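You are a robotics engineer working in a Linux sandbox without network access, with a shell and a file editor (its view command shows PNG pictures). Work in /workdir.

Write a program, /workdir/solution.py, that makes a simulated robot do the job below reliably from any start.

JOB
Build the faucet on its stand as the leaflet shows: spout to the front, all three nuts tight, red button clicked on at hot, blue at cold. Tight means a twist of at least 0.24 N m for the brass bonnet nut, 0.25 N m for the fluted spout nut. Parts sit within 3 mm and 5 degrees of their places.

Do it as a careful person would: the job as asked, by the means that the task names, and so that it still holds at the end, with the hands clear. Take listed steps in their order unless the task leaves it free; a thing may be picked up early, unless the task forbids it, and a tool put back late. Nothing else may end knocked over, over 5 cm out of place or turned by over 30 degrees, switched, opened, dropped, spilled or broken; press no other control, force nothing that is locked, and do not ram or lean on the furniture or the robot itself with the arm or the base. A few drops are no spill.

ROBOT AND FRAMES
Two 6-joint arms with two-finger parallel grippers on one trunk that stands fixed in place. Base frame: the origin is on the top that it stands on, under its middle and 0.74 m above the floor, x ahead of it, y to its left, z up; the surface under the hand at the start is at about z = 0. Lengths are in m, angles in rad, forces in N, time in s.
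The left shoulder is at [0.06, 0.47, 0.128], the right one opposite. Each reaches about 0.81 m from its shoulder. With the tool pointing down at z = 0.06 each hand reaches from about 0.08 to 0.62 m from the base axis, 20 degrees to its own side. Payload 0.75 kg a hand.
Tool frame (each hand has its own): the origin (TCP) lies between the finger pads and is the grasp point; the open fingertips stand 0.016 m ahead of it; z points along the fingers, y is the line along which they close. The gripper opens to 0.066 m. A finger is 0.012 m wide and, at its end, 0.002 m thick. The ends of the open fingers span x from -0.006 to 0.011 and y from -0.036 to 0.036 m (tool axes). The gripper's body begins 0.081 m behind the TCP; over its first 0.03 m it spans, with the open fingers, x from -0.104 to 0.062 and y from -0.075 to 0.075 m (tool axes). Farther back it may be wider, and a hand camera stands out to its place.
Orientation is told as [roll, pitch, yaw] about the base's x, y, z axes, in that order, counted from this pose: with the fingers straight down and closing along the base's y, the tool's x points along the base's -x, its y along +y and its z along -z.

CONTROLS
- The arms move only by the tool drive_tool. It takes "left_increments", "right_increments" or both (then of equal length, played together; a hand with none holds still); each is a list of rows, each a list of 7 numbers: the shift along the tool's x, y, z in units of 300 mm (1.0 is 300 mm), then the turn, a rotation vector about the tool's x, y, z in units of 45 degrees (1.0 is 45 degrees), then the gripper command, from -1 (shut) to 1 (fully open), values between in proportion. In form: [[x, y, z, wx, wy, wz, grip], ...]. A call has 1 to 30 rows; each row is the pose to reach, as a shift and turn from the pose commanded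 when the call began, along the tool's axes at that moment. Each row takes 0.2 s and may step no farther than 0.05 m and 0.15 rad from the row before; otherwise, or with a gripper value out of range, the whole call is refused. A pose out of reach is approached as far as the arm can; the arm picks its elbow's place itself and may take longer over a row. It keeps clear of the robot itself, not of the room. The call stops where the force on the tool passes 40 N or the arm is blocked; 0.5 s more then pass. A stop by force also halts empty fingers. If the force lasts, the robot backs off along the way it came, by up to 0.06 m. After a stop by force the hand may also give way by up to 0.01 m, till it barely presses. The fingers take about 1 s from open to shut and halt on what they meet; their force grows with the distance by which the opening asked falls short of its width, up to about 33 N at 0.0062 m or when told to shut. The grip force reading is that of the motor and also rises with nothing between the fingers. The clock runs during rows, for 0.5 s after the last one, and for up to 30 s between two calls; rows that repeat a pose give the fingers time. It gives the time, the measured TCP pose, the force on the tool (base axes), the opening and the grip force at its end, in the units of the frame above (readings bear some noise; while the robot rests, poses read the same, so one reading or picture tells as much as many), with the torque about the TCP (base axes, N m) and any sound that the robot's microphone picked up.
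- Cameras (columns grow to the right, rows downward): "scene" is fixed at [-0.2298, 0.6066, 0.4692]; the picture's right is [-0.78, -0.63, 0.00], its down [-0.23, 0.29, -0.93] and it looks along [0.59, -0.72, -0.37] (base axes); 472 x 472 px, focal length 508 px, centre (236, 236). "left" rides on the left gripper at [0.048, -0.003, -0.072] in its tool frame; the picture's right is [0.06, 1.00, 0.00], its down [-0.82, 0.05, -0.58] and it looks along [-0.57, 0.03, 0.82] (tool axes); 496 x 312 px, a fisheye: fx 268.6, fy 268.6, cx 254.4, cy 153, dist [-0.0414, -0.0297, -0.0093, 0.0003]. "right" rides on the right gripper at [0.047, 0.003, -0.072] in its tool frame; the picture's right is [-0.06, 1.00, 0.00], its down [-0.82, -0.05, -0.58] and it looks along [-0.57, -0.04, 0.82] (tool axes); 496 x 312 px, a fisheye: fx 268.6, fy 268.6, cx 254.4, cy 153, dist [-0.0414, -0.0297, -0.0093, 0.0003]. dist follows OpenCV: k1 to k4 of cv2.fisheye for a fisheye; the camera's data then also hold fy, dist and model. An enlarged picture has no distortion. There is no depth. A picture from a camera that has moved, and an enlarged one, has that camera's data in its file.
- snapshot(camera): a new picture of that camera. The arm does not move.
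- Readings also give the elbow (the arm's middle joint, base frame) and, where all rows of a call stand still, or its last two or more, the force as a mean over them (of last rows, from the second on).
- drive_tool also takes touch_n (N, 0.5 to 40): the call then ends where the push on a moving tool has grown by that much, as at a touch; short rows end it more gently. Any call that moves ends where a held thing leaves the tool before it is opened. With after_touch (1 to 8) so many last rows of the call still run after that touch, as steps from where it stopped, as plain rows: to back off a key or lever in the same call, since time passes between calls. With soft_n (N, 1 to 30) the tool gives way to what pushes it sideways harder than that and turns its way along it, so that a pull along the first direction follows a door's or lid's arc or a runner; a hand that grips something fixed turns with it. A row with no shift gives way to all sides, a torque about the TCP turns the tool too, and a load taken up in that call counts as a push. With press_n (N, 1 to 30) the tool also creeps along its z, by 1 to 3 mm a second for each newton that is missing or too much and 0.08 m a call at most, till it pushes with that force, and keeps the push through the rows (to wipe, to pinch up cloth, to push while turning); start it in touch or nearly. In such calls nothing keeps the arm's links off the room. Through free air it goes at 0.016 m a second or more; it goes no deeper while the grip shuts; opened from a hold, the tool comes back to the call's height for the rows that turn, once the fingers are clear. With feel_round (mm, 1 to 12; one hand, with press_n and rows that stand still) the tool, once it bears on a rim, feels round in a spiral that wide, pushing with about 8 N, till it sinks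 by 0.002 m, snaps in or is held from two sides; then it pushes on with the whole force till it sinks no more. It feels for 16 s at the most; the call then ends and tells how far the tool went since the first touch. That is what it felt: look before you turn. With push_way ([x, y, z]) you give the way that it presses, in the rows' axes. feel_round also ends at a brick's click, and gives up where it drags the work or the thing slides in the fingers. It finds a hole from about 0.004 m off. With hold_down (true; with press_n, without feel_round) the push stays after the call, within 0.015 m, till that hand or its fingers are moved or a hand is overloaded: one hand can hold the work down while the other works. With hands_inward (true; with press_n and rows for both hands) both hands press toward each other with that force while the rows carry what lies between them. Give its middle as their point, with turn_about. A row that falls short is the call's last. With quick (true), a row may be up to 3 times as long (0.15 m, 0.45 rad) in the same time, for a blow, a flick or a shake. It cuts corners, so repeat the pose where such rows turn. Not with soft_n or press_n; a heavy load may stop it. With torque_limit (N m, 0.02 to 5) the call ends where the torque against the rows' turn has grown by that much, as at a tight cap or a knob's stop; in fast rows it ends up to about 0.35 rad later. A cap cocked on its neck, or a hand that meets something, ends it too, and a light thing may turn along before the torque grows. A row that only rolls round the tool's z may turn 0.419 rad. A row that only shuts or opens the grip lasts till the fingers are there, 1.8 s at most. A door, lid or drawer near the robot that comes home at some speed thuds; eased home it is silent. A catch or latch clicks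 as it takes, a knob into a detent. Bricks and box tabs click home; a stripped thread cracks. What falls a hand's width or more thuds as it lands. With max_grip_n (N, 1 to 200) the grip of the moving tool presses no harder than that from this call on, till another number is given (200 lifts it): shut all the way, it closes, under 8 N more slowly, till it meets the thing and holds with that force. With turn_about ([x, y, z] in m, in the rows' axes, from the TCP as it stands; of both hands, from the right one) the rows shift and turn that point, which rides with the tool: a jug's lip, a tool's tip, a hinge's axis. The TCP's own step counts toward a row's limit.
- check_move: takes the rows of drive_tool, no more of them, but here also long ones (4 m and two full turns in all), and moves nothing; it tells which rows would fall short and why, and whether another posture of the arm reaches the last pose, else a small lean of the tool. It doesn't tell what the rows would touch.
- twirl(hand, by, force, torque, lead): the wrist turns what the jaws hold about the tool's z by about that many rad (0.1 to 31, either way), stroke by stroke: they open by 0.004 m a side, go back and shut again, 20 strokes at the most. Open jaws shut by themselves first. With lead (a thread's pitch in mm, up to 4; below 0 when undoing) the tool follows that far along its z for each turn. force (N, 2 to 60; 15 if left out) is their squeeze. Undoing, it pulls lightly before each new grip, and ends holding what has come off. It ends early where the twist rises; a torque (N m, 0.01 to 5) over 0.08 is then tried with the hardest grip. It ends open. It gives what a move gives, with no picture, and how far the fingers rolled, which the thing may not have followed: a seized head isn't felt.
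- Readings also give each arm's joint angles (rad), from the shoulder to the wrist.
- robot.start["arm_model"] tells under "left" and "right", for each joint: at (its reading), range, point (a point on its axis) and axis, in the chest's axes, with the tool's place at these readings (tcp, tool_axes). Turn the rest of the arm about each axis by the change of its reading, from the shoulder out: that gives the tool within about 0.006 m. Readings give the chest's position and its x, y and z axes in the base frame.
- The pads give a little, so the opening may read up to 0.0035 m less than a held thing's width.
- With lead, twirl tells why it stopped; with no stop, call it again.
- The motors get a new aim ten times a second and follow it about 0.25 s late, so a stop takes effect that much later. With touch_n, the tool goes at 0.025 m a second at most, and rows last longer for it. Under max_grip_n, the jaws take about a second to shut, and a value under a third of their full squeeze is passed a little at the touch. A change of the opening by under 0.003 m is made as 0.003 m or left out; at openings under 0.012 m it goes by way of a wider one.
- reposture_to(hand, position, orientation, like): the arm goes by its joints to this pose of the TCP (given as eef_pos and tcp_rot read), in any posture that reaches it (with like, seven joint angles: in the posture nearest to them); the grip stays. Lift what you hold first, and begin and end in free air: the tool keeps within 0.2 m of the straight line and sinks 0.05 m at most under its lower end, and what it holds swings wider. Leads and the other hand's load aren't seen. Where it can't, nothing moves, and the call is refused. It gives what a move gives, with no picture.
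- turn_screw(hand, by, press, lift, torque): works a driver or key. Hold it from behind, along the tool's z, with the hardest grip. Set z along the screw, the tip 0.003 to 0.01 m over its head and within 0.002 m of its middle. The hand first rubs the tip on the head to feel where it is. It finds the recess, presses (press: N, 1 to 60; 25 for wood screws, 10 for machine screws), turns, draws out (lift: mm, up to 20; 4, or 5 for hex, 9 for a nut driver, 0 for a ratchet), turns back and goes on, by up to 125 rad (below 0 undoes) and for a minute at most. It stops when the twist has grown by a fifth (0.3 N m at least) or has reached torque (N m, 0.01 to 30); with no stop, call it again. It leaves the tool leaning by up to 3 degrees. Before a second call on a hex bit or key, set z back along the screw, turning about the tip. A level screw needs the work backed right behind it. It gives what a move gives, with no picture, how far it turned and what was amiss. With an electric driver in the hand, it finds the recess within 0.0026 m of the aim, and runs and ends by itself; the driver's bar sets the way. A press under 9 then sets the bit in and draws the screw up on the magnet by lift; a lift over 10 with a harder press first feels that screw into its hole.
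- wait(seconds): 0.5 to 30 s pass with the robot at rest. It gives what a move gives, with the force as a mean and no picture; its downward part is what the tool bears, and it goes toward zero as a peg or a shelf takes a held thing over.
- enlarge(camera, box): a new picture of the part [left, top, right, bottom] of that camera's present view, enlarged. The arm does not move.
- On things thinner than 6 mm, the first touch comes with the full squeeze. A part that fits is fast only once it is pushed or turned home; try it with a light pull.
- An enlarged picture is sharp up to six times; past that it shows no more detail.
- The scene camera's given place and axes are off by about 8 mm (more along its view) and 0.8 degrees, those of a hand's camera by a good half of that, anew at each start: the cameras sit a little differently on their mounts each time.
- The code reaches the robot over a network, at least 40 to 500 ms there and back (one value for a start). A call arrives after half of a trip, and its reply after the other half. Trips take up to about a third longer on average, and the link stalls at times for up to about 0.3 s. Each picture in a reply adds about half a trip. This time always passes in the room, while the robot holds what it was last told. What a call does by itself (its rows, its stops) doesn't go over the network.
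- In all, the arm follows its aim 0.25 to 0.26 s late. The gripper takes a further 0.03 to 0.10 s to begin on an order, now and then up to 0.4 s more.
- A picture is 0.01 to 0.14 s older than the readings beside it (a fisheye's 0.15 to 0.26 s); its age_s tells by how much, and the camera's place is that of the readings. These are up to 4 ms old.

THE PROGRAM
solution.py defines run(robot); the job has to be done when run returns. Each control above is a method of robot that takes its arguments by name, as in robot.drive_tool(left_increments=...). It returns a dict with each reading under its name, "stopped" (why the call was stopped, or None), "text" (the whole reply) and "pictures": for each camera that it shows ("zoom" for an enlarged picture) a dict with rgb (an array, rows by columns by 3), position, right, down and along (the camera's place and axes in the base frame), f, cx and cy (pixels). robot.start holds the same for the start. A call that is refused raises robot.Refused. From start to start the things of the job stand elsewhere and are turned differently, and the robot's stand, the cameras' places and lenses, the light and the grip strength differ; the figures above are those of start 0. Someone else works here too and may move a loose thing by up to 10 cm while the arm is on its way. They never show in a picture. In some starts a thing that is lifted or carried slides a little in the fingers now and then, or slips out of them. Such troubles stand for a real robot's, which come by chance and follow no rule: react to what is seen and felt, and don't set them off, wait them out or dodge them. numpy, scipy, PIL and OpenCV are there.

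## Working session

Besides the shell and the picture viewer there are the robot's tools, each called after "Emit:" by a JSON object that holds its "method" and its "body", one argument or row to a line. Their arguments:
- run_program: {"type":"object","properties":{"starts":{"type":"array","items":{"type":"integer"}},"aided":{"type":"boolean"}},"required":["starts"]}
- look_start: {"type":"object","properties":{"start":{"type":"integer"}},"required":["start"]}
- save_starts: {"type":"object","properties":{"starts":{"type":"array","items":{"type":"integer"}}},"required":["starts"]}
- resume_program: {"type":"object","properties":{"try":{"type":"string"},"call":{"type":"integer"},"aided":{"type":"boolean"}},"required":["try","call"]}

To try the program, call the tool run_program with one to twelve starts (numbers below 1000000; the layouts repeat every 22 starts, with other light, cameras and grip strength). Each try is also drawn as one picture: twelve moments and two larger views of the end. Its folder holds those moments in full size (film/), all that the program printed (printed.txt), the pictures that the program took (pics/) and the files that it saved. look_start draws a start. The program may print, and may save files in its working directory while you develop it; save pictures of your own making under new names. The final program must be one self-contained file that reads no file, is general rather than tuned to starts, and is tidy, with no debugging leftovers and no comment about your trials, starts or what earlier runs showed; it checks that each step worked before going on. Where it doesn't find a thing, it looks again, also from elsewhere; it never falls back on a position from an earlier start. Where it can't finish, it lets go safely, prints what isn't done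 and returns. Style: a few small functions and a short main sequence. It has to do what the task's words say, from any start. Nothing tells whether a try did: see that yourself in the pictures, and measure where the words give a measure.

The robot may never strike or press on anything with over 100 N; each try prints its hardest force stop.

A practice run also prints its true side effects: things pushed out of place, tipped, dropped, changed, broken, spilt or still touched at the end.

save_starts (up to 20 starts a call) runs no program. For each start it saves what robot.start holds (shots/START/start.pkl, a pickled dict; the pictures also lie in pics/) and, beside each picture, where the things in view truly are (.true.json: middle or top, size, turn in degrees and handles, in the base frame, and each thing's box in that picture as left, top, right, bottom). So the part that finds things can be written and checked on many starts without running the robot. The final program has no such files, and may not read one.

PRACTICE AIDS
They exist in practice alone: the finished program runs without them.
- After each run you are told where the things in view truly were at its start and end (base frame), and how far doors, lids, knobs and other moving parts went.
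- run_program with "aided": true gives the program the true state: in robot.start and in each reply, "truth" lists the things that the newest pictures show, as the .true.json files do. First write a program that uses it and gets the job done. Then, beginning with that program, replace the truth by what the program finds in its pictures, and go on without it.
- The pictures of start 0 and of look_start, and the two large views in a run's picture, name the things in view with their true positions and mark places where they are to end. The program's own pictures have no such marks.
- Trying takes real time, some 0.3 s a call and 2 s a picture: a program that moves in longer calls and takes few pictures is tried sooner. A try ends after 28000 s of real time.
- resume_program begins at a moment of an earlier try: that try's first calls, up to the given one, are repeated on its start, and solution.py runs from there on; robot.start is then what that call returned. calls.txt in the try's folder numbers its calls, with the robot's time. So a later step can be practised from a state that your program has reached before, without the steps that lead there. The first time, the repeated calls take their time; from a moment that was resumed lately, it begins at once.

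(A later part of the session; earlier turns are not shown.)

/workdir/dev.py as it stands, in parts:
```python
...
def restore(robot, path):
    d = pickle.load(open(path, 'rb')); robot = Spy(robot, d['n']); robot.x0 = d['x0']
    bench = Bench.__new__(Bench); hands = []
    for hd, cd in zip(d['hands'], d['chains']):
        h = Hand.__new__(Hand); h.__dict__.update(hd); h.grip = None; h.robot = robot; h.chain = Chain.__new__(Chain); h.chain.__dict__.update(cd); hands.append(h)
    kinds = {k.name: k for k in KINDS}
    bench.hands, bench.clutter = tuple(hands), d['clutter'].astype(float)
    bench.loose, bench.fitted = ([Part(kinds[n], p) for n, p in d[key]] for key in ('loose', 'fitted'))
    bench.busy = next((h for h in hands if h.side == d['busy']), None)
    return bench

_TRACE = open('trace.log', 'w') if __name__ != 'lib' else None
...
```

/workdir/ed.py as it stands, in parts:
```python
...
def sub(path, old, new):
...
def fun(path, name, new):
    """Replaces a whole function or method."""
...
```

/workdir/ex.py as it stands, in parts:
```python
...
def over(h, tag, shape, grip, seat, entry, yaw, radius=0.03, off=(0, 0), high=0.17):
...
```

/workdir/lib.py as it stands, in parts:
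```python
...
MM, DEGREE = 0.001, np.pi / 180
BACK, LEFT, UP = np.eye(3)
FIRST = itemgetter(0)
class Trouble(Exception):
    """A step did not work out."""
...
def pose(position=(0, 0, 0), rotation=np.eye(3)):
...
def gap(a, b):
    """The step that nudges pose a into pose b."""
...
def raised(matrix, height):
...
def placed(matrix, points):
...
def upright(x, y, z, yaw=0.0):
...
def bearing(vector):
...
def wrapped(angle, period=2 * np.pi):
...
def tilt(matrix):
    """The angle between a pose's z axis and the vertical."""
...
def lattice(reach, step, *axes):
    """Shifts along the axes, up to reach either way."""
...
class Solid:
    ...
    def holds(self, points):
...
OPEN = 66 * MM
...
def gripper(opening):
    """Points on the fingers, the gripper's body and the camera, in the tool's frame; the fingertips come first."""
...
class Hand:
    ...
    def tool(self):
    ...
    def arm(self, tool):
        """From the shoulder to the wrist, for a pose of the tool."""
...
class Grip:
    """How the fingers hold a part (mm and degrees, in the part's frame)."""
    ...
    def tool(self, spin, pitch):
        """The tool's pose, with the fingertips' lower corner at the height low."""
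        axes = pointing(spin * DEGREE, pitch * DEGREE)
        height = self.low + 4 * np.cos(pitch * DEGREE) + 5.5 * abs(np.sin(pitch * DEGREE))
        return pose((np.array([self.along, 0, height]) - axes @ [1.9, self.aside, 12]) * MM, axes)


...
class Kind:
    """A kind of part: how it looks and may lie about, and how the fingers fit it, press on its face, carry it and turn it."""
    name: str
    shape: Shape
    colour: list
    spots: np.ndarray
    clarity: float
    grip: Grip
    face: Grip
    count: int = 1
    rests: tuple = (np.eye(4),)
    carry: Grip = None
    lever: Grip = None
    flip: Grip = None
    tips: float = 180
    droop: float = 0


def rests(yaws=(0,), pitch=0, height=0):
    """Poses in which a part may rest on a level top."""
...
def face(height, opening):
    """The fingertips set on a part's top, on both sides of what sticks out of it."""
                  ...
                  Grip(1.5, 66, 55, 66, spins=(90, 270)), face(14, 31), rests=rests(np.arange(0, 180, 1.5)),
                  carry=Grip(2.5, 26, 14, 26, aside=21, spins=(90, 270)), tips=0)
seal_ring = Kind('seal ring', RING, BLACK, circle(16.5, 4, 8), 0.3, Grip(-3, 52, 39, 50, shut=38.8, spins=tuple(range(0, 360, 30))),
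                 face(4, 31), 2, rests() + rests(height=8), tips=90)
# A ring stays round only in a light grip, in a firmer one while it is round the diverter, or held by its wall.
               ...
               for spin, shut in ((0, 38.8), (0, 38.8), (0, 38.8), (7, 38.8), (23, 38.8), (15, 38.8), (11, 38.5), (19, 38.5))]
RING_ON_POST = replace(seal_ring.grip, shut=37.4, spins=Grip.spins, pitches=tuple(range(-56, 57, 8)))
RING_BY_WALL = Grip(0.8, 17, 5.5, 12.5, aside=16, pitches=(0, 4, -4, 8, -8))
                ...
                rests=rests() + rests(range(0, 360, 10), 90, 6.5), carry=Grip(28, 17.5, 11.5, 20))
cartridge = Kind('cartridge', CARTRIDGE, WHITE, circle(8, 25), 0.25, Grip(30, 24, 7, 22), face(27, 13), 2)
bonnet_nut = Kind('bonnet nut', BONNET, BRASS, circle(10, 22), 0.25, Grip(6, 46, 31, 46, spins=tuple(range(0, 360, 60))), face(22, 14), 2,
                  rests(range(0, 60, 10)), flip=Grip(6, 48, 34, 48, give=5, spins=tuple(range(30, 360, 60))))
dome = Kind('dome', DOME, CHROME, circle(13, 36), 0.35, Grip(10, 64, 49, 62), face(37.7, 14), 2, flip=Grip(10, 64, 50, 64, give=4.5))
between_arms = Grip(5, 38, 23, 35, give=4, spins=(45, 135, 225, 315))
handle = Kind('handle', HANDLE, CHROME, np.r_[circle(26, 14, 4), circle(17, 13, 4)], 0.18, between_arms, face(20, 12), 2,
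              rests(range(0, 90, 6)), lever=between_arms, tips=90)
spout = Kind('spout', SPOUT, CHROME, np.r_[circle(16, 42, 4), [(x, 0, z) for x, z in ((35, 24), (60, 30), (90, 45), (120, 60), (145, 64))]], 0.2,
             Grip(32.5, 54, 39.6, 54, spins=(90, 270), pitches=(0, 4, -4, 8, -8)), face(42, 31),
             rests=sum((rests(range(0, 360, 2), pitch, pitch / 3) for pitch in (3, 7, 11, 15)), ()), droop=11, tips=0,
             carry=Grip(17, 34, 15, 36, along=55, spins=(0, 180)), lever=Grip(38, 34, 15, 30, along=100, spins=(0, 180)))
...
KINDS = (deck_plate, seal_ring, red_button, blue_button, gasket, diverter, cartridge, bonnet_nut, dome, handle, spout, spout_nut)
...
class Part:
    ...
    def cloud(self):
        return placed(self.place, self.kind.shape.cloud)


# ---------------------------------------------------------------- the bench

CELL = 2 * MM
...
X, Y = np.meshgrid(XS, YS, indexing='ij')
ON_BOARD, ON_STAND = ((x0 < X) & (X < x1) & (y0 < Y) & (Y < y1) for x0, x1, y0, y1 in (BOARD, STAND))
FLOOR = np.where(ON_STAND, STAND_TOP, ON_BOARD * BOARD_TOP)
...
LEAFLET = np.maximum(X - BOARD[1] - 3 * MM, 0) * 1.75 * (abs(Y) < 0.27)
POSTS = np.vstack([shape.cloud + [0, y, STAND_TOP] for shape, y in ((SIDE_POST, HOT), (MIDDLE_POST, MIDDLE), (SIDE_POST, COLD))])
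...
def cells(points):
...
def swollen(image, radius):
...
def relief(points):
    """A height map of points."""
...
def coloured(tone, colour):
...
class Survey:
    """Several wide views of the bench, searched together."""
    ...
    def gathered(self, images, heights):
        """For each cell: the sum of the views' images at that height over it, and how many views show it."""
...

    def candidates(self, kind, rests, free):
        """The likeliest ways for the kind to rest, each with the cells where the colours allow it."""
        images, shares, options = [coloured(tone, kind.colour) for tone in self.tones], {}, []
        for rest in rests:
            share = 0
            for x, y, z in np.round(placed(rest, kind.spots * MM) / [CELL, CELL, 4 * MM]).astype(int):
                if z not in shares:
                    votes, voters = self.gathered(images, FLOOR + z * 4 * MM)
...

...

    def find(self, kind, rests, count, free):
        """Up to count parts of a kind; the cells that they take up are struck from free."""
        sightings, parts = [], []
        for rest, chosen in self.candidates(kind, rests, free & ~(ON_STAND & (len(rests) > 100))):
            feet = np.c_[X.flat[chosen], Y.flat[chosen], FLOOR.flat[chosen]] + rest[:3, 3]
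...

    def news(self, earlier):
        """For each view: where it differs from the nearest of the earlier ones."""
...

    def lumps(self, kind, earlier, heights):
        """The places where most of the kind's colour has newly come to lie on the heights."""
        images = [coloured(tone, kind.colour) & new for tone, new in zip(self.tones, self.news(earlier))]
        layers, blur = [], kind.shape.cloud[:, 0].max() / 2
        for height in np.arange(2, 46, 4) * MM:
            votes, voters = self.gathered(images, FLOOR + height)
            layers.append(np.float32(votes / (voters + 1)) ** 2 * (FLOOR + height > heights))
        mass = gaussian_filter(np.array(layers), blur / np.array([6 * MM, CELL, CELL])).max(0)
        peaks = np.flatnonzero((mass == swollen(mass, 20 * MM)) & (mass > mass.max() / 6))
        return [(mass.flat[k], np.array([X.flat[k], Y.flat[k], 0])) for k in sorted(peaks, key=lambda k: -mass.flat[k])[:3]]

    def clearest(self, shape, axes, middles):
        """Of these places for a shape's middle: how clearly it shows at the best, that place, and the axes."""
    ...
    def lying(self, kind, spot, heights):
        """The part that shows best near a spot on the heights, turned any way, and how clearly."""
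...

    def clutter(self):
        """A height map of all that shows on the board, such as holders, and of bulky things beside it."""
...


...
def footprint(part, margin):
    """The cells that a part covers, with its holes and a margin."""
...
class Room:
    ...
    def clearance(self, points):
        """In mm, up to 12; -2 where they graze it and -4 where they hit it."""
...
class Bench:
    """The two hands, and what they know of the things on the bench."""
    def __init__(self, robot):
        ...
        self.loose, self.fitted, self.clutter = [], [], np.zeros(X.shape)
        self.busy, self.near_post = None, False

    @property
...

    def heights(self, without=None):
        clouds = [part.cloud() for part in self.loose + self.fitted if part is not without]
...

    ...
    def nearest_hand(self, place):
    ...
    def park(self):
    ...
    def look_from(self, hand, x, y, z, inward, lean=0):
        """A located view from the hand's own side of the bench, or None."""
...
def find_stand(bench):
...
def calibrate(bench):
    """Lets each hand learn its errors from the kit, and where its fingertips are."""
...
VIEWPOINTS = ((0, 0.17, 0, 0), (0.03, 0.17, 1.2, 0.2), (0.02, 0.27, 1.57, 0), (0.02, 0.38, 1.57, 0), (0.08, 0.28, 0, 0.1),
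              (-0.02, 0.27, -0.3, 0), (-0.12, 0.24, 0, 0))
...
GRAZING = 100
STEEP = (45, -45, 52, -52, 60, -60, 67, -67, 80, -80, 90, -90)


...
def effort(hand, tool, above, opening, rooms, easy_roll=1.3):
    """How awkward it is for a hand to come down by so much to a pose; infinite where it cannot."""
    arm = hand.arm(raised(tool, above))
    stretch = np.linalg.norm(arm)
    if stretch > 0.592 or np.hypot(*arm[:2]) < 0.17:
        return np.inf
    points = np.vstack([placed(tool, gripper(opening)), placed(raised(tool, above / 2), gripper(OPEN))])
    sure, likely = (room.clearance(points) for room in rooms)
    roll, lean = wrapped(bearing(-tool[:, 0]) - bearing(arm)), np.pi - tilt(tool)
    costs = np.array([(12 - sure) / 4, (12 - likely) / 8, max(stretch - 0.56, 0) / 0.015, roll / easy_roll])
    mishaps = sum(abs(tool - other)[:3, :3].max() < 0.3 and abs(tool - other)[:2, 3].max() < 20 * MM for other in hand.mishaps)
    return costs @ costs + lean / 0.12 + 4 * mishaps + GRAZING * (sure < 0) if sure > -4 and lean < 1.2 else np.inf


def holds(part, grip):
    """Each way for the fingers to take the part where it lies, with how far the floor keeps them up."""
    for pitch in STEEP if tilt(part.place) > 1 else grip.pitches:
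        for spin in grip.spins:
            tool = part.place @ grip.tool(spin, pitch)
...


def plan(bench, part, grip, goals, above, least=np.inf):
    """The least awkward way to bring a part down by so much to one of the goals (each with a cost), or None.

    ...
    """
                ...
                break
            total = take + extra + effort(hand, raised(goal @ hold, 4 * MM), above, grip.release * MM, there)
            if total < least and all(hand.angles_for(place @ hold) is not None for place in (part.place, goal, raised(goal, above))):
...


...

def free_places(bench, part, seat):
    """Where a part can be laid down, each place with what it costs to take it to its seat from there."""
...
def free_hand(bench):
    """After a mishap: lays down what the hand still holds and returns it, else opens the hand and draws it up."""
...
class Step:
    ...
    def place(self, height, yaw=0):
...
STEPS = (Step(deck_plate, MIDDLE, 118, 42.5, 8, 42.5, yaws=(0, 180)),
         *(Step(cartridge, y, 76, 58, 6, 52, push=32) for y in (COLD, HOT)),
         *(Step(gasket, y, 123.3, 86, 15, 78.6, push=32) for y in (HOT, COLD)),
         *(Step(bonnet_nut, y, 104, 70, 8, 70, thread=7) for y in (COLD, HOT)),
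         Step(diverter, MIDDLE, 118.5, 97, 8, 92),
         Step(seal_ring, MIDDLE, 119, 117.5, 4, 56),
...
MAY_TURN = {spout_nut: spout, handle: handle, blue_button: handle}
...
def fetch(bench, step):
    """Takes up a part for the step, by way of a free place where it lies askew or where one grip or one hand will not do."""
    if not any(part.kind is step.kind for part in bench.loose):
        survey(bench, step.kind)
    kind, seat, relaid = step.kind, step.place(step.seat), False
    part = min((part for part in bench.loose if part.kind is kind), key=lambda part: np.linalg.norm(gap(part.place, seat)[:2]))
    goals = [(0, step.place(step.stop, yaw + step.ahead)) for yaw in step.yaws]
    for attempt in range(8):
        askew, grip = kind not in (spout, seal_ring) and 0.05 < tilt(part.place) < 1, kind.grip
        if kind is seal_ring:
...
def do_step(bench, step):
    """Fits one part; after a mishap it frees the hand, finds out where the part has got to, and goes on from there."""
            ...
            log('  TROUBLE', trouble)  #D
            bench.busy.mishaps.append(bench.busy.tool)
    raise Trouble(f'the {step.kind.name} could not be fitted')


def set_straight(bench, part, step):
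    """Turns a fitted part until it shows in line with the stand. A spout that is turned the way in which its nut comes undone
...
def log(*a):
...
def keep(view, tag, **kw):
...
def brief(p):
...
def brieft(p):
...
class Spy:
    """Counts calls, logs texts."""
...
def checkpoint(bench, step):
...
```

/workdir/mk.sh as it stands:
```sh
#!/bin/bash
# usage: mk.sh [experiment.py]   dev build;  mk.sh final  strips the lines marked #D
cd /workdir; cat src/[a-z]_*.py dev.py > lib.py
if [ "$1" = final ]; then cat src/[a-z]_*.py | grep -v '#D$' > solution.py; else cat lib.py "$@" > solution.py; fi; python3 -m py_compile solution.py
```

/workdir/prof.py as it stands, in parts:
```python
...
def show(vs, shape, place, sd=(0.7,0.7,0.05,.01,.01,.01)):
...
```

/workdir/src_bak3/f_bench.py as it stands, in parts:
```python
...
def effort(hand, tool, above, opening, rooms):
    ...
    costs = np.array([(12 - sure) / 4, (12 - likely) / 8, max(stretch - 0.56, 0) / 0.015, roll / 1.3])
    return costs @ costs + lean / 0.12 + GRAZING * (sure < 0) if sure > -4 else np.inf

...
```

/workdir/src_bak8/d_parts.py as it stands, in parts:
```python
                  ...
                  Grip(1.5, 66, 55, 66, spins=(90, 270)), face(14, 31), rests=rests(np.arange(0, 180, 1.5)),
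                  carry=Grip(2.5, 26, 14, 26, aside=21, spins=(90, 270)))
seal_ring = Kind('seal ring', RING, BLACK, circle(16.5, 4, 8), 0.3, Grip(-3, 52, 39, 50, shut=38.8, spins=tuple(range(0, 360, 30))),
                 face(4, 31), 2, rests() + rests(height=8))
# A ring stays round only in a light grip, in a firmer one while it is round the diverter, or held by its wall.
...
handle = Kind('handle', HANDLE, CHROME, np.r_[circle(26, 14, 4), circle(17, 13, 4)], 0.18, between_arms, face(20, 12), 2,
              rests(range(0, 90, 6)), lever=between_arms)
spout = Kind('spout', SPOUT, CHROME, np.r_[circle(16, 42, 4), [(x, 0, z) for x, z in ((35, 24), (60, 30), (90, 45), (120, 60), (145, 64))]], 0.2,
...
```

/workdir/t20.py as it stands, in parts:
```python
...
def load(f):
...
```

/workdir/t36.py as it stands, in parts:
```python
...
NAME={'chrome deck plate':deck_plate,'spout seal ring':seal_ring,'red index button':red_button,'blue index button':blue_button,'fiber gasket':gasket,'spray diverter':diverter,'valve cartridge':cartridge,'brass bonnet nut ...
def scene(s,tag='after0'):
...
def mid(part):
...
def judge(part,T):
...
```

```bash
cd /workdir; cat > /tmp/e1.py <<'E'
from ed import *
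sub('d', "    tips: float = 180\n", "    tips: float = 0\n")
sub('d', "spins=(90, 270)), tips=0)\nseal_ring", "spins=(90, 270)))\nseal_ring")
sub('d', "rests() + rests(height=8), tips=90)", "rests() + rests(height=8))")
sub('d', "face(27, 13), 2)", "face(27, 13), 2, tips=180)")
sub('d', "spins=tuple(range(30, 360, 60))))", "spins=tuple(range(30, 360, 60))), tips=180)")
sub('d', "flip=Grip(10, 64, 50, 64, give=4.5))", "flip=Grip(10, 64, 50, 64, give=4.5),\n            tips=180)")
sub('d', "lever=between_arms, tips=90)", "lever=between_arms)")
sub('d', "droop=11, tips=0,", "droop=11,")
sub('d', ", spins=Grip.spins, pitches=tuple(range(-56, 57, 8)))", ", spins=Grip.spins)")
sub('d', "4 * np.cos(pitch * DEGREE) + 5.5", "4 * abs(np.cos(pitch * DEGREE)) + 5.5")
sub('d', '''    """A kind of part: how it looks and may lie about, and how the fingers fit it, press on its face, carry it and turn it."""''',
'''    """A kind of part: how it looks and may lie about, and how the fingers fit it, press on its face, carry, turn and flip it.

    After a fall, it is looked for tipped by up to tips degrees.
    """''')
sub('d', '''        return placed(self.place, self.kind.shape.cloud)''', '''        return placed(self.place, self.kind.shape.cloud)

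    def askew(self):
        """Whether it lies otherwise than its kind rests."""
        return min(abs(tilt(self.place) - tilt(rest)) for rest in self.kind.rests) > 0.05''')

sub('e', "    def find(self, kind, rests, count, free):", "    def find(self, kind, count, free):")
sub('e', "self.candidates(kind, rests, free & ~(ON_STAND & (len(rests) > 100)))", "self.candidates(kind, free & ~(ON_STAND & (len(kind.rests) > 100)))")
sub('e', "    def candidates(self, kind, rests, free):", "    def candidates(self, kind, free):")
sub('e', "        for rest in rests:\n            share = 0", "        for rest in kind.rests:\n            share = 0")
fun('e', 'lumps', '''
    def lumps(self, kind, earlier, heights):
        """The places off the stand where most of the kind's colour has newly come to lie on the heights, each with its mass."""
        images = [coloured(tone, kind.colour) & new for tone, new in zip(self.tones, self.news(earlier))]
        layers, blur = [], kind.shape.cloud[:, 0].max() / 2
        for height in np.arange(2, 46, 4) * MM:
            votes, voters = self.gathered(images, FLOOR + height)
            layers.append(np.float32(votes / (voters + 1)) ** 2 * (FLOOR + height > heights) * ~ON_STAND * (LEAFLET == 0))
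        mass = gaussian_filter(np.array(layers), blur / np.array([6 * MM, CELL, CELL])).max(0)
        peaks = np.flatnonzero((mass == swollen(mass, 20 * MM)) & (mass > 0.15))
        return [(mass.flat[k], np.array([X.flat[k], Y.flat[k], 0])) for k in sorted(peaks, key=lambda k: -mass.flat[k])[:3]]
''')
sub('e', '''    def clutter(self):''', '''    def fallen(self, kind, earlier, heights):
        """A part of the kind that has come to lie tipped over since the earlier views, or None."""
        best, least = None, 0.08
        for mass, spot in self.lumps(kind, earlier, heights):
            part, clarity = self.lying(kind, spot, heights)
            log('   fallen?', kind.name, 'v %.2f c %.2f' % (mass, clarity), brief(part.place))  #D
            if clarity > 0.3 and mass * clarity > least:
                best, least = part, mass * clarity
        return best if best and tilt(best.place) > 0.25 else None

    def clutter(self):''')

sub('f', "        self.busy, self.near_post = None, False\n", "        self.first_views, self.busy, self.near_post, self.dropped = [], None, False, False\n")
fun('f', 'survey', '''
def list_parts(bench, seen, wanted):
    """Lists the loose parts that the views show. One of the wanted kind that was dropped or is missing may lie tipped over."""
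    bench.loose = []
    free, heights = (LEAFLET == 0) & (swollen(relief(POSTS), 2 * MM) == 0), bench.heights()
    for kind in KINDS:
        missing = kind.count - sum(part.kind is kind for part in bench.fitted)
        bench.loose += seen.find(kind, missing, free) if missing else []
    if wanted.tips and bench.first_views and (bench.dropped or not bench.lying_about(wanted)):
        if fallen := seen.fallen(wanted, bench.first_views, heights):
            covered = footprint(fallen, 4 * MM)
            bench.loose = [fallen, *(part for part in bench.loose if not covered[cells(part.place[:3, 3])])]
    bench.clutter, bench.first_views = seen.clutter(), bench.first_views or seen.views


def survey(bench, wanted):
    """Finds the parts that are still to be fitted; it looks again from elsewhere while the wanted kind is missing."""
    views = []
    for back, out in ((0, 0), (-0.07, -0.06), (0.03, 0.06)):
        for hand in sorted(bench.hands, key=lambda hand: hand is not bench.busy):
            views += [bench.look_from(hand, x + back, y + out, 0.19, inward, lean) for x, y, inward, lean in VIEWPOINTS]
        for view in filter(None, views[-14:]): keep(view, 'wide')  #D
        list_parts(bench, Survey([view for view in views if view]), wanted)
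        if bench.lying_about(wanted):
            return
    raise Trouble(f'no {wanted.name} is to be seen')
''')
sub('f', "    def heights(self, without=None):", '''    def lying_about(self, kind):
        return [part for part in self.loose if part.kind is kind]

    def heights(self, without=None):''')
sub('f', "STEEP = (45, -45, 52, -52, 60, -60, 67, -67, 80, -80, 90, -90)\n", "")
sub('f', '''    arm = hand.arm(raised(tool, above))
    stretch = np.linalg.norm(arm)
    if stretch > 0.592 or np.hypot(*arm[:2]) < 0.17:
        return np.inf''', '''    arm, lean = hand.arm(raised(tool, above)), np.pi - tilt(tool)
    stretch = np.linalg.norm(arm)
    if stretch > 0.592 or np.hypot(*arm[:2]) < 0.17 or lean > 1.2:
        return np.inf''')
sub('f', "    roll, lean = wrapped(bearing(-tool[:, 0]) - bearing(arm)), np.pi - tilt(tool)\n", "    roll = wrapped(bearing(-tool[:, 0]) - bearing(arm))\n")
sub('f', "if sure > -4 and lean < 1.2 else np.inf", "if sure > -4 else np.inf")
sub('f', "    for pitch in STEEP if tilt(part.place) > 1 else grip.pitches:\n", '''    tipped = tilt(part.place) / DEGREE
    for pitch in grip.pitches if tipped < 14 else np.outer(tipped - np.arange(-7.5, 55, 7.5), (1, -1)).flat:
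''')
sub('f', '''            total = take + extra + effort(''', '''            if tilt(goal) > 1:
                goal = goal @ upright(0, 0, 0, -bearing(hold[:, 2]))
            total = take + extra + effort(''')
fun('f', 'free_places', '''
def lays(part):
    """The ways to lay a part down: the cost, the rest, and poses of the tool that would take it up again."""
    kind, grip = part.kind, part.kind.grip
    tools = [grip.tool(spin, 0) for spin in grip.spins[::3] + grip.spins[-1:]]
    ways = [(0, rest, tools) for rest in rests(range(0, 360, 30), kind.droop, kind.droop / 3)]
    if tilt(part.place) > 1:
        tools, radius = [grip.tool(0, 52), grip.tool(180, -52)], kind.shape.cloud[:, 0].max() / MM
        ways += [(25 if part.askew() else -25, rest, tools) for rest in rests(range(0, 360, 40), 90, radius)]
    return ways


def free_places(bench, part, seat):
    """Where a part can be laid down, each place with what it costs to take it to its seat from there."""
    taken = (np.maximum(bench.heights(), bench.clutter) > FLOOR) | ON_STAND
    barred = (swollen(taken, 22 * MM) > 0) | (swollen(FLOOR, 12 * MM) + swollen(-FLOOR, 12 * MM) > 0)
    kind, hand, rooms, ways, places = part.kind, bench.nearest_hand(seat), bench.rooms(part), lays(part), []
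    for spot in lattice(0.3, 0.015, BACK, LEFT):
        if -0.18 < spot[0] < 0.15 and not barred[cells(spot)]:
            cost = None
            for extra, rest, tools in ways:
                goal = raised(pose(spot), FLOOR[cells(spot)]) @ rest
                if not barred[cells(placed(goal, kind.shape.cloud[::15]))].any():
                    if cost is None or not kind.shape.round or tilt(rest) > 1:
                        cost = min(effort(hand, raised(goal @ tool, 4 * MM), 55 * MM, kind.grip.approach * MM, rooms) for tool in tools)
                    places.append((cost + extra + np.linalg.norm(gap(goal, seat)[:2]) / 0.04, goal))
    return sorted(places, key=FIRST)
''')
sub('h', '''    if not any(part.kind is step.kind for part in bench.loose):
        survey(bench, step.kind)
    kind, seat, relaid = step.kind, step.place(step.seat), False
    part = min((part for part in bench.loose if part.kind is kind), key=lambda part: np.linalg.norm(gap(part.place, seat)[:2]))
''', '''    kind, seat, relaid = step.kind, step.place(step.seat), False
    if not bench.lying_about(kind):
        survey(bench, kind)
    part = min(bench.lying_about(kind), key=lambda part: (tilt(part.place) > 0.25, np.linalg.norm(gap(part.place, seat)[:2])))
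''')
sub('h', "kind not in (spout, seal_ring) and 0.05 < tilt(part.place) < 1, kind.grip", "kind not in (spout, seal_ring) and part.askew(), tilt(part.place) > 1 and kind.flip or kind.grip")
sub('h', '''            bench.busy.mishaps.append(bench.busy.tool)
''', '''            bench.busy.mishaps.append(bench.busy.tool)
            bench.dropped = bench.near_post or bench.busy.load is not None
''')
E
python3 /tmp/e1.py; ./mk.sh; grep -n "dropped" src/*
```

```text
src/f_bench.py:12:        self.first_views, self.busy, self.near_post, self.dropped = [], None, False, False
src/f_bench.py:109:    """Lists the loose parts that the views show. One of the wanted kind that was dropped or is missing may lie tipped over."""
src/f_bench.py:115:    if wanted.tips and bench.first_views and (bench.dropped or not bench.lying_about(wanted)):
src/h_steps.py:172:            bench.dropped = bench.near_post or bench.busy.load is not None
```

```bash
cd /workdir; cat > /tmp/e2.py <<'E'
from ed import *
sub('h', "            bench.dropped = bench.near_post or bench.busy.load is not None\n", "")
sub('f', "self.first_views, self.busy, self.near_post, self.dropped = [], None, False, False", "self.first_views, self.busy, self.near_post = [], None, False")
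sub('f', "One of the wanted kind that was dropped or is missing may lie tipped over.", "Since the first views, one of the wanted kind may have fallen.")
sub('f', '''    if wanted.tips and bench.first_views and (bench.dropped or not bench.lying_about(wanted)):
        if fallen := seen.fallen(wanted, bench.first_views, heights):
            covered = footprint(fallen, 4 * MM)
            bench.loose = [fallen, *(part for part in bench.loose if not covered[cells(part.place[:3, 3])])]
''', '''    if wanted.tips and bench.first_views and (fallen := seen.fallen(wanted, bench.first_views, heights)):
        covered = footprint(fallen, 4 * MM)
        bench.loose = [fallen, *(part for part in bench.loose if not covered[cells(part.place[:3, 3])])]
''')
sub('dev.py', "    return bench\n", "    bench.first_views, bench.near_post = [], False\n    return bench\n")
E
python3 /tmp/e2.py; ./mk.sh; cat > t45.py <<'E'
# fallen search and relay plans on the drop data
from t36 import *
def olds(s): return [load(f)[0] for f in sorted(glob.glob('runs/063_start%s/k*_wide.pkl'%s))[:14]]
class R: start={}; Refused=Exception
kinds={k.name:k for k in KINDS}
lib.log=lambda *a: print('     ',*a) if 'found' not in a[0] else None
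for arg in sys.argv[1:]:
    s,name=arg.split(':'); kind=next(k for k in KINDS if k.name.startswith(name))
    views,T,fitted=scene(s); bench=restore(R,'runs/063_start%s/cp17.pkl'%s); bench.first_views=olds(s); t0=time.time()
    list_parts(bench,Survey(views),kind)
    print(s,kind.name,[(brief(p.place),judge(p,T)) for p in bench.lying_about(kind)],'%.0fs'%(time.time()-t0),flush=True)
    part=bench.loose[0]
    if part.kind is not kind: continue
    step=next(st for st in STEPS if st.kind is kind); seat=step.place(step.seat)
    for k in range(4):
        if not part.askew(): break
        t0=time.time(); grip=tilt(part.place)>1 and kind.flip or kind.grip
        relay=plan(bench,part,grip,free_places(bench,part,seat),30*MM)
        if not relay: print('      NO PLAN'); break
        part.place=relay.goal; print('       ->',brief(part.place),'%.0fs'%(time.time()-t0),flush=True)
E
(python3 t45.py 59:bonnet 66:bonnet 61:dome 64:dome 67:bonnet 59:gasket 63:dome 69:gasket > /tmp/a.txt 2>&1 &  python3 t45.py 60:cart 58:cart 70:cart 63:cart 66:cart 64:bonnet 68:bonnet 67:dome > /tmp/b.txt 2>&1; wait); cat /tmp/a.txt /tmp/b.txt
```

```text
         fallen? bonnet nut v 0.40 c 0.42 (-1.4 171.8 34.0 y-90 t178.5)
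59 bonnet nut [('(-1.4 171.8 34.0 y-90 t178.5)', 'ok'), ('(-54.0 -312.0 12.0 y0 t0.0)', 'ok')] 35s
      NO PLAN
         fallen? bonnet nut v 0.45 c 0.46 (-14.3 -176.5 27.1 y93 t90.6)
         fallen? bonnet nut v 0.23 c 0.27 (-45.4 -148.2 65.7 y179 t69.2)
66 bonnet nut [('(-14.3 -176.5 27.1 y93 t90.6)', 'ok'), ('(-38.0 326.0 12.0 y10 t0.0)', 'ok')] 38s
        plan bonnet nut right 44.9 (-14.9 -163.0 39.0 h93 l0) -> (-126.7 -78.5 30.5 h120 l1)
       -> (-120.0 -90.0 18.5 y120 t90.0) 3s
        plan bonnet nut right 17.5 (-131.3 -70.5 25.6 h120 l45) -> (-138.6 -21.2 22.5 h60 l45)
       -> (-135.0 -15.0 0.0 y90 t0.0) 7s
         fallen? dome v 0.54 c 0.56 (-2.5 -228.7 49.5 y89 t177.9)
         fallen? dome v 0.19 c 0.36 (89.3 -48.1 14.5 y58 t12.6)
61 dome [('(-2.5 -228.7 49.5 y89 t177.9)', 'ok'), ('(28.0 208.0 12.0 y0 t0.0)', 'ok')] 47s
        plan dome right 52.9 (6.9 -224.8 39.7 h23 l46) -> (-140.0 -81.4 36.4 h120 l43)
       -> (-135.0 -90.0 26.3 y120 t90.0) 32s
        plan dome right 16.9 (-148.3 -67.0 33.4 h120 l45) -> (113.8 -168.6 38.5 h30 l45)
       -> (120.0 -165.0 12.0 y60 t0.0) 6s
         fallen? dome v 0.47 c 0.32 (59.1 -232.3 35.1 y35 t92.2)
         fallen? dome v 0.25 c 0.22 (-42.1 185.1 16.7 y-6 t15.7)
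         fallen? dome v 0.15 c 0.41 (115.8 -93.7 11.2 y61 t19.8)
64 dome [('(59.1 -232.3 35.1 y35 t92.2)', 'ok'), ('(28.0 210.0 12.0 y0 t0.0)', 'ok')] 59s
        plan dome right 35.7 (73.8 -222.8 46.5 h35 l3) -> (-143.5 -75.2 38.4 h120 l2)
       -> (-135.0 -90.0 26.3 y120 t90.0) 8s
        plan dome right 17.3 (-148.3 -67.0 33.4 h120 l45) -> (-141.2 -153.6 26.5 h30 l45)
       -> (-135.0 -150.0 0.0 y30 t0.0) 4s
         fallen? bonnet nut v 0.52 c 0.40 (-25.3 216.0 18.6 y27 t23.0)
         fallen? bonnet nut v 0.15 c 0.27 (86.8 -151.6 29.3 y-123 t170.3)
67 bonnet nut [('(-25.3 216.0 18.6 y27 t23.0)', 'ok'), ('(-38.0 -316.0 12.0 y0 t0.0)', 'ok')] 48s
        plan bonnet nut left 21.9 (-20.5 223.7 39.6 h28 l17) -> (-135.0 -15.2 22.9 h-90 l8)
       -> (-135.0 -15.0 0.0 y-90 t0.0) 3s
         fallen? gasket v 0.30 c 0.52 (-7.1 -233.7 20.1 y125 t39.1)
59 gasket [('(-7.1 -233.7 20.1 y125 t39.1)', 'ok'), ('(-42.0 252.0 20.4 y0 t0.0)', 'ok')] 28s
      NO PLAN
         fallen? dome v 0.44 c 0.57 (15.5 197.0 51.0 y-3 t180.0)
         fallen? dome v 0.29 c 0.27 (-18.5 -160.1 57.0 y-90 t125.0)
         fallen? dome v 0.27 c 0.15 (-7.6 -257.4 10.4 y5 t11.4)
63 dome [('(15.5 197.0 51.0 y-3 t180.0)', 'ok'), ('(28.0 -208.0 12.0 y0 t0.0)', 'ok')] 63s
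        plan dome left 51.4 (19.0 190.2 44.2 h-63 l30) -> (-133.8 -96.7 33.9 h-80 l60)
       -> (-135.0 -90.0 26.3 y-80 t90.0) 31s
        plan dome right 17.9 (-130.7 -114.5 35.1 h100 l52) -> (-139.4 -172.4 24.9 h120 l38)
       -> (-135.0 -180.0 0.0 y-120 t0.0) 3s
         fallen? gasket v 0.19 c 0.43 (-11.0 -187.4 21.1 y121 t56.8)
69 gasket [('(-44.0 252.0 20.4 y0 t0.0)', 'ok')] 29s
         fallen? cartridge v 0.46 c 0.40 (144.5 -152.7 19.9 y47 t79.9)
         fallen? cartridge v 0.35 c 0.27 (85.4 -176.9 45.0 y64 t126.1)
60 cartridge [('(144.5 -152.7 19.9 y47 t79.9)', 'ok'), ('(-44.0 194.0 12.0 y0 t0.0)', 'ok')] 44s
      NO PLAN
         fallen? cartridge v 0.43 c 0.23 (37.7 159.8 19.2 y137 t39.4)
         fallen? cartridge v 0.23 c 0.41 (-11.8 158.0 16.2 y165 t47.8)
58 cartridge [('(-11.8 158.0 16.2 y165 t47.8)', 'ok'), ('(-44.0 -194.0 12.0 y0 t0.0)', 'ok')] 30s
        plan cartridge left 16.3 (-36.3 164.4 59.8 h-15 l0) -> (-135.2 0.0 48.0 h180 l48)
       -> (-120.0 0.0 0.0 y0 t0.0) 3s
         fallen? cartridge v 0.44 c 0.24 (30.2 160.0 25.9 y124 t38.6)
         fallen? cartridge v 0.26 c 0.38 (-32.1 174.6 34.4 y118 t97.9)
70 cartridge [('(-32.1 174.6 34.4 y118 t97.9)', 'ok'), ('(-44.0 -196.0 12.0 y0 t0.0)', 'ok')] 47s
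        plan cartridge left 23.3 (-52.2 213.3 39.2 h-61 l45) -> (-129.3 -69.6 42.5 h150 l53)
       -> (-120.0 -75.0 0.0 y-30 t0.0) 5s
         fallen? cartridge v 0.44 c 0.38 (-22.9 -182.9 20.8 y22 t79.8)
         fallen? cartridge v 0.20 c 0.20 (36.8 176.5 13.3 y133 t28.2)
63 cartridge [('(-22.9 -182.9 20.8 y22 t79.8)', 'ok'), ('(-44.0 194.0 12.0 y0 t0.0)', 'ok')] 50s
      NO PLAN
         fallen? cartridge v 0.41 c 0.39 (-79.6 -168.1 17.2 y15 t61.0)
         fallen? cartridge v 0.28 c 0.23 (36.5 172.4 26.7 y118 t37.8)
66 cartridge [('(-79.6 -168.1 17.2 y15 t61.0)', 'ok'), ('(-44.0 198.0 12.0 y0 t0.0)', 'ok')] 47s
      NO PLAN
         fallen? bonnet nut v 0.40 c 0.45 (-8.9 -189.7 31.6 y21 t178.1)
64 bonnet nut [('(-8.9 -189.7 31.6 y21 t178.1)', 'ok'), ('(-38.0 316.0 12.0 y0 t0.0)', 'ok')] 42s
        plan bonnet nut right 58.2 (-2.3 -194.3 29.8 h-35 l31) -> (-164.7 -88.0 26.5 h80 l58)
       -> (-165.0 -90.0 18.5 y80 t90.0) 10s
        plan bonnet nut right 18.3 (-161.2 -68.7 26.8 h80 l38) -> (-127.2 -139.2 21.6 h30 l52)
       -> (-120.0 -135.0 0.0 y0 t0.0) 9s
         fallen? bonnet nut v 0.47 c 0.46 (-15.9 -233.5 28.6 y75 t92.5)
         fallen? bonnet nut v 0.24 c 0.30 (59.3 -203.1 34.0 y-17 t79.3)
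         fallen? bonnet nut v 0.18 c 0.39 (-112.5 -37.2 15.3 y152 t54.1)
68 bonnet nut [('(-15.9 -233.5 28.6 y75 t92.5)', 'ok'), ('(-42.0 322.0 12.0 y20 t0.0)', 'ok')] 56s
      NO PLAN
         fallen? dome v 0.37 c 0.51 (19.4 225.8 50.3 y-81 t179.0)
         fallen? dome v 0.37 c 0.31 (94.4 -147.9 13.9 y-56 t20.5)
         fallen? dome v 0.25 c 0.34 (29.4 -209.2 23.8 y-179 t37.0)
67 dome [('(19.4 225.8 50.3 y-81 t179.0)', 'ok'), ('(28.0 -210.0 12.0 y0 t0.0)', 'ok')] 57s
        plan dome left 51.0 (27.0 223.7 43.4 h-16 l31) -> (-148.8 -126.8 34.1 h-80 l59)
       -> (-150.0 -120.0 26.3 y-80 t90.0) 34s
        plan dome right 34.7 (-147.6 -133.4 38.3 h100 l0) -> (128.2 -71.8 50.3 h60 l0)
       -> (135.0 -60.0 38.3 y-120 t90.0) 3s
        plan dome right 22.7 (122.2 -82.2 46.7 h-120 l38) -> (-137.2 -23.1 25.6 h75 l52)
       -> (-135.0 -15.0 0.0 y120 t0.0) 4s
```

```bash
cd /workdir; cat > t46.py <<'E'
# why no relay plan
from t36 import *
class R: start={}; Refused=Exception
kinds={k.name:k for k in KINDS}
for arg in sys.argv[1:]:
    s,name=arg.split(':'); kind=next(k for k in KINDS if k.name.startswith(name))
    bench=restore(R,'runs/063_start%s/cp17.pkl'%s)
    a=pickle.load(open('runs/063_start%s/after.pkl'%s,'rb')); T=[(NAME[t['name']],(np.array(t['centre'])-[a['x0'],-.08,0]),t['tilt']) for t in a['things']]
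    res=[r for r in pickle.load(open('/tmp/fallen%s.pkl'%s,'rb')) if r[0]==kind.name]
    part=Part(kind,max(res,key=lambda r:r[1]*r[2]*(r[2]>.3))[3]); cov=footprint(part,4*MM)
    bench.loose=[part]+[q for q in (Part(kinds[n],p) for n,p in pickle.load(open('/tmp/first%s.pkl'%s,'rb'))) if not cov[cells(q.place[:3,3])]]
    print(s,kind.name,brief(part.place),'near:',[(q.kind.name,brief(q.place),judge(q,T)) for q in bench.loose[1:] if np.linalg.norm(mid(q)-mid(part))<.08])
    grip=tilt(part.place)>1 and kind.flip or kind.grip; rooms=bench.rooms(part,part.place); hs=list(holds(part,grip)); out=[]
    for hold,lift in hs:
        tool=part.place@hold; hand=bench.nearest_hand(tool)
        c1=rooms[0].clearance(placed(tool,gripper(grip.approach*MM))); c2=rooms[0].clearance(placed(raised(tool,27*MM),gripper(OPEN)))
        out.append('%s %d/%d e%.0f'%(brieft(tool).split(' ',3)[3][:-1],c1,c2,min(effort(h,tool,55*MM,grip.approach*MM,rooms) for h in bench.hands)))
    print('   ',len(hs),'; '.join(out[:36]))
E
python3 t46.py 59:bonnet 59:gasket 60:cart 63:cart 66:cart 68:bonnet
```

```text
59 bonnet nut (-1.4 171.8 34.0 y-90 t178.5) near: [('cartridge', '(-42.0 196.0 12.0 y0 t0.0)', 'ok'), ('dome', '(28.0 208.0 12.0 y0 t0.0)', 'ok')]
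    41 h-111 l7 -4/-4 einf; h69 l5 -4/-4 einf; h-111 l5 -4/-4 einf; h69 l7 -4/-4 einf; h-111 l1 -4/-4 einf; h69 l3 -4/-4 einf; h-111 l3 -4/-4 einf; h69 l1 -4/-4 einf; h-111 l8 -4/-4 einf; h69 l10 -2/-4 einf; h-111 l10 -4/-4 einf; h69 l8 -4/-4 einf; h-111 l15 -4/-4 einf; h69 l18 -4/-4 einf; h-111 l18 -4/-4 einf; h69 l15 -4/-2 einf; h-111 l23 -4/-2 einf; h69 l25 -4/-4 einf; h-111 l25 -4/-4 einf; h69 l23 -4/0 einf; h-111 l30 -4/-4 einf; h69 l33 -4/-4 einf; h-111 l33 -4/-4 einf; h69 l30 -4/2 einf; h-52 l38 -4/-4 einf; h-111 l38 -4/-4 einf; h69 l40 -4/-4 einf; h-111 l40 -4/-4 einf; h69 l38 -4/2 einf; h-52 l45 -4/-4 einf; h-110 l45 -4/-4 einf; h68 l48 -4/-4 einf; h-112 l48 -4/-4 einf; h128 l45 -4/-4 einf; h70 l45 -4/-4 einf; h-52 l53 -4/-4 einf
59 gasket (-7.1 -233.7 20.1 y125 t39.1) near: [('cartridge', '(-44.0 -196.0 12.0 y0 t0.0)', 'ok'), ('dome', '(40.0 -196.0 12.0 y0 t0.0)', 'ok'), ('handle', '(22.0 -240.0 12.0 y24 t0.0)', 'ok')]
    108 h124 l8 -4/4 einf; h135 l13 -4/0 einf; h-127 l85 -4/-4 einf; h-46 l86 -4/-4 einf; h18 l85 -4/-4 einf; h114 l12 -4/12 einf; h134 l86 -4/-4 einf; h-162 l85 -4/-4 einf; h-66 l12 -4/12 einf; h-56 l8 -4/4 einf; h-45 l13 -4/0 einf; h53 l85 -4/-4 einf; h125 l1 -4/2 einf; h136 l10 -4/0 einf; h-101 l78 -4/-4 einf; h-52 l78 -4/-4 einf; h-6 l77 -4/-4 einf; h113 l9 -4/12 einf; h128 l78 -4/-4 einf; h174 l77 -4/-4 einf; h-67 l9 -4/12 einf; h-55 l1 -4/2 einf; h-44 l10 -4/0 einf; h79 l78 -4/-4 einf; h125 l8 -4/2 einf; h137 l12 -4/0 einf; h-90 l70 -4/-4 einf; h-53 l71 -4/-4 einf; h-18 l70 -4/-4 einf; h112 l11 -4/12 einf; h127 l71 -4/-4 einf; h162 l70 -4/-4 einf; h-68 l11 -4/12 einf; h-55 l8 -4/2 einf; h-43 l12 -4/0 einf; h90 l70 -4/-4 einf
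60 cartridge (144.5 -152.7 19.9 y47 t79.9) near: [('spout nut', '(98.0 -166.0 12.0 y0 t0.0)', '?')]
    72 h47 l8 -4/-4 einf; h48 l161 -4/-4 einf; h47 l167 -4/-4 einf; h46 l16 -4/12 einf; h-133 l167 -4/-4 einf; h-134 l16 10/12 e12; h-133 l8 -4/8 einf; h-132 l161 -4/-4 einf; h47 l1 -4/-4 einf; h50 l155 -4/-4 einf; h47 l160 -4/-4 einf; h44 l14 -4/-4 einf; h-133 l160 -4/-4 einf; h-136 l14 10/12 e10; h-133 l1 -4/-4 einf; h-130 l155 -4/-4 einf; h47 l8 -4/-4 einf; h52 l149 -4/-4 einf; h47 l152 -4/-4 einf; h43 l16 -4/-4 einf; h-133 l152 -4/-4 einf; h-137 l16 -4/12 einf; h-133 l8 -4/-4 einf; h-128 l149 -4/-4 einf; h47 l15 -4/-4 einf; h54 l142 -4/-4 einf; h47 l145 -4/-4 einf; h41 l20 -4/-4 einf; h-133 l145 -4/-4 einf; h-139 l20 -4/-4 einf; h-133 l15 -4/-4 einf; h-126 l142 -4/-4 einf; h47 l23 -4/-4 einf; h57 l135 -4/-4 einf; h46 l137 -4/-4 einf; h39 l26 -4/-4 einf
63 cartridge (-22.9 -182.9 20.8 y22 t79.8) near: [('gasket', '(-26.0 -224.0 12.0 y0 t0.0)', 'ok'), ('dome', '(28.0 -208.0 12.0 y0 t0.0)', 'ok')]
    72 h22 l10 -4/2 einf; h22 l11 -4/-4 einf; h22 l165 -4/-4 einf; h22 l165 -4/-4 einf; h-158 l165 -4/-4 einf; h-158 l165 -4/-4 einf; h-158 l10 -4/0 einf; h-158 l11 -4/-4 einf; h21 l7 -4/0 einf; h24 l8 -4/-4 einf; h23 l158 -4/-4 einf; h21 l158 -4/-4 einf; h-157 l158 -4/-4 einf; h-159 l158 -4/-4 einf; h-159 l7 -4/0 einf; h-156 l8 -4/-4 einf; h20 l10 -4/-4 einf; h25 l11 -4/-4 einf; h24 l151 -4/-4 einf; h19 l151 -4/-4 einf; h-156 l151 -4/-4 einf; h-161 l151 -4/-4 einf; h-160 l10 -4/-4 einf; h-155 l11 -4/-4 einf; h19 l16 -4/-4 einf; h26 l17 -4/-4 einf; h26 l144 -4/-4 einf; h18 l144 -4/-4 einf; h-154 l144 -4/-4 einf; h-162 l144 -4/-4 einf; h-161 l16 -4/-4 einf; h-154 l17 -4/-4 einf; h18 l23 -4/-4 einf; h27 l24 -4/-4 einf; h27 l137 -4/-4 einf; h16 l136 -4/-4 einf
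66 cartridge (-79.6 -168.1 17.2 y15 t61.0) near: [('blue button', '(-42.0 -96.0 42.5 y0 t0.0)', '?')]
    15 h9 l128 -4/-4 einf; h-171 l128 -4/-4 einf; h6 l121 -4/-4 einf; h-174 l121 -4/-4 einf; h0 l114 -4/-4 einf; h-180 l114 -4/-4 einf; h-8 l106 -4/-4 einf; h172 l106 -4/-4 einf; h-25 l99 -4/-4 einf; h155 l99 -4/-4 einf; h-60 l91 -4/-4 einf; h120 l91 -4/-4 einf; h-103 l84 -4/-4 einf; h77 l84 -4/-4 einf; h54 l77 -4/-4 einf
68 bonnet nut (-15.9 -233.5 28.6 y75 t92.5) near: [('gasket', '(-44.0 -252.0 20.4 y0 t0.0)', 'ok'), ('cartridge', '(-42.0 -196.0 12.0 y0 t0.0)', 'ok')]
    36 h75 l167 -4/-4 einf; h75 l8 -4/4 einf; h-105 l8 -4/2 einf; h-105 l167 -4/-4 einf; h75 l175 -4/-4 einf; h75 l1 -4/2 einf; h-105 l1 -4/0 einf; h-105 l175 -4/-4 einf; h75 l178 -4/-4 einf; h75 l8 -4/-2 einf; h-105 l8 -4/-4 einf; h-105 l178 -4/-4 einf; h75 l170 -4/-4 einf; h75 l15 -4/-4 einf; h-105 l15 -4/-4 einf; h-105 l170 -4/-4 einf; h75 l163 -4/-4 einf; h75 l23 -4/-4 einf; h-105 l23 -4/-4 einf; h-105 l163 -4/-4 einf; h75 l155 -4/-4 einf; h75 l30 -4/-4 einf; h-105 l30 -4/-4 einf; h-105 l155 -4/-4 einf; h75 l148 -4/-4 einf; h75 l38 -4/-4 einf; h-105 l38 -4/-4 einf; h-105 l148 -4/-4 einf; h75 l140 -4/-4 einf; h76 l45 -4/-4 einf; h-104 l45 -4/-4 einf; h-105 l140 -4/-4 einf; h74 l133 -4/-4 einf; h76 l53 -4/-4 einf; h-104 l53 -4/-4 einf; h-106 l133 -4/-4 einf
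```

```bash
cd /workdir; python3 - <<'E'
from ed import *
sub('e', "best, least = None, 0.08", "best, least = None, 0.06")
E
cat > x9.py <<'E'

# experiment: the whole job, with the fingers opened on the way once for some parts
K = int(os.getcwd().split('start')[-1]) if 'start' in os.getcwd() else 0
DROPS = [(6, 13), (5, 2), (6, 12), (13, 2), (5, 13), (6, 1)][K % 6]
_trace_call, CAP_CALLS = trace_call, [9999]
def trace_call(h, batch):
    _trace_call(h, batch)
    if h.robot.n > CAP_CALLS[0]: CAP_CALLS[0] = 9999; raise SystemError('too many calls')
_getattr, DROP, ARMED = Spy.__getattr__, [None], [False]
def _dropping(self, name):
    f = _getattr(self, name)
    def call(**kw):
        if name == 'drive_tool' and DROP[0]:
            hand, share = DROP[0]; rows = kw.get(hand.side + '_increments', [])
            if len(rows) > 10:
                for row in rows[int(share * len(rows)):]: row[6] = 1.0
                hand.opening, DROP[0] = OPEN, None; log('== DROP %.2f' % share)
        return f(**kw)
    return call
Spy.__getattr__ = _dropping
_put_on, rng = put_on, np.random.default_rng(K)
def put_on(bench, carry, step):
    if ARMED[0]: DROP[0], ARMED[0] = (carry.hand, rng.uniform(0.25, 0.6)), False
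    try:
        return _put_on(bench, carry, step)
    finally:
        DROP[0] = None
def run(robot):
    robot = Spy(robot); bench = Bench(robot); find_stand(bench); calibrate(bench); lost, done = set(), []
    for k, step in enumerate(STEPS):
        if step.y in lost: continue
        checkpoint(bench, step); ARMED[0] = k in DROPS; CAP_CALLS[0] = robot.n + 380
        try:
            do_step(bench, step); done.append(step)
            for part, earlier in zip(bench.fitted, done):
                if part.kind is MAY_TURN.get(step.kind): set_straight(bench, part, earlier)
        except Exception as e:
            log('  CRASH', traceback.format_exc()[-900:]); print('CRASH', k, repr(e)); lost.add(step.y); CAP_CALLS[0] = 9999
            with suppress(Trouble): free_hand(bench)
    CAP_CALLS[0] = 9999
    with suppress(Trouble): bench.park()
    print('done', len(done)); log('== END', time.strftime('%H:%M:%S'))
E
./mk.sh x9.py; rm -rf src_bak9; cp -r src src_bak9; python3 -m pyflakes lib.py 2>/dev/null | head
```

```text
(no output)
```

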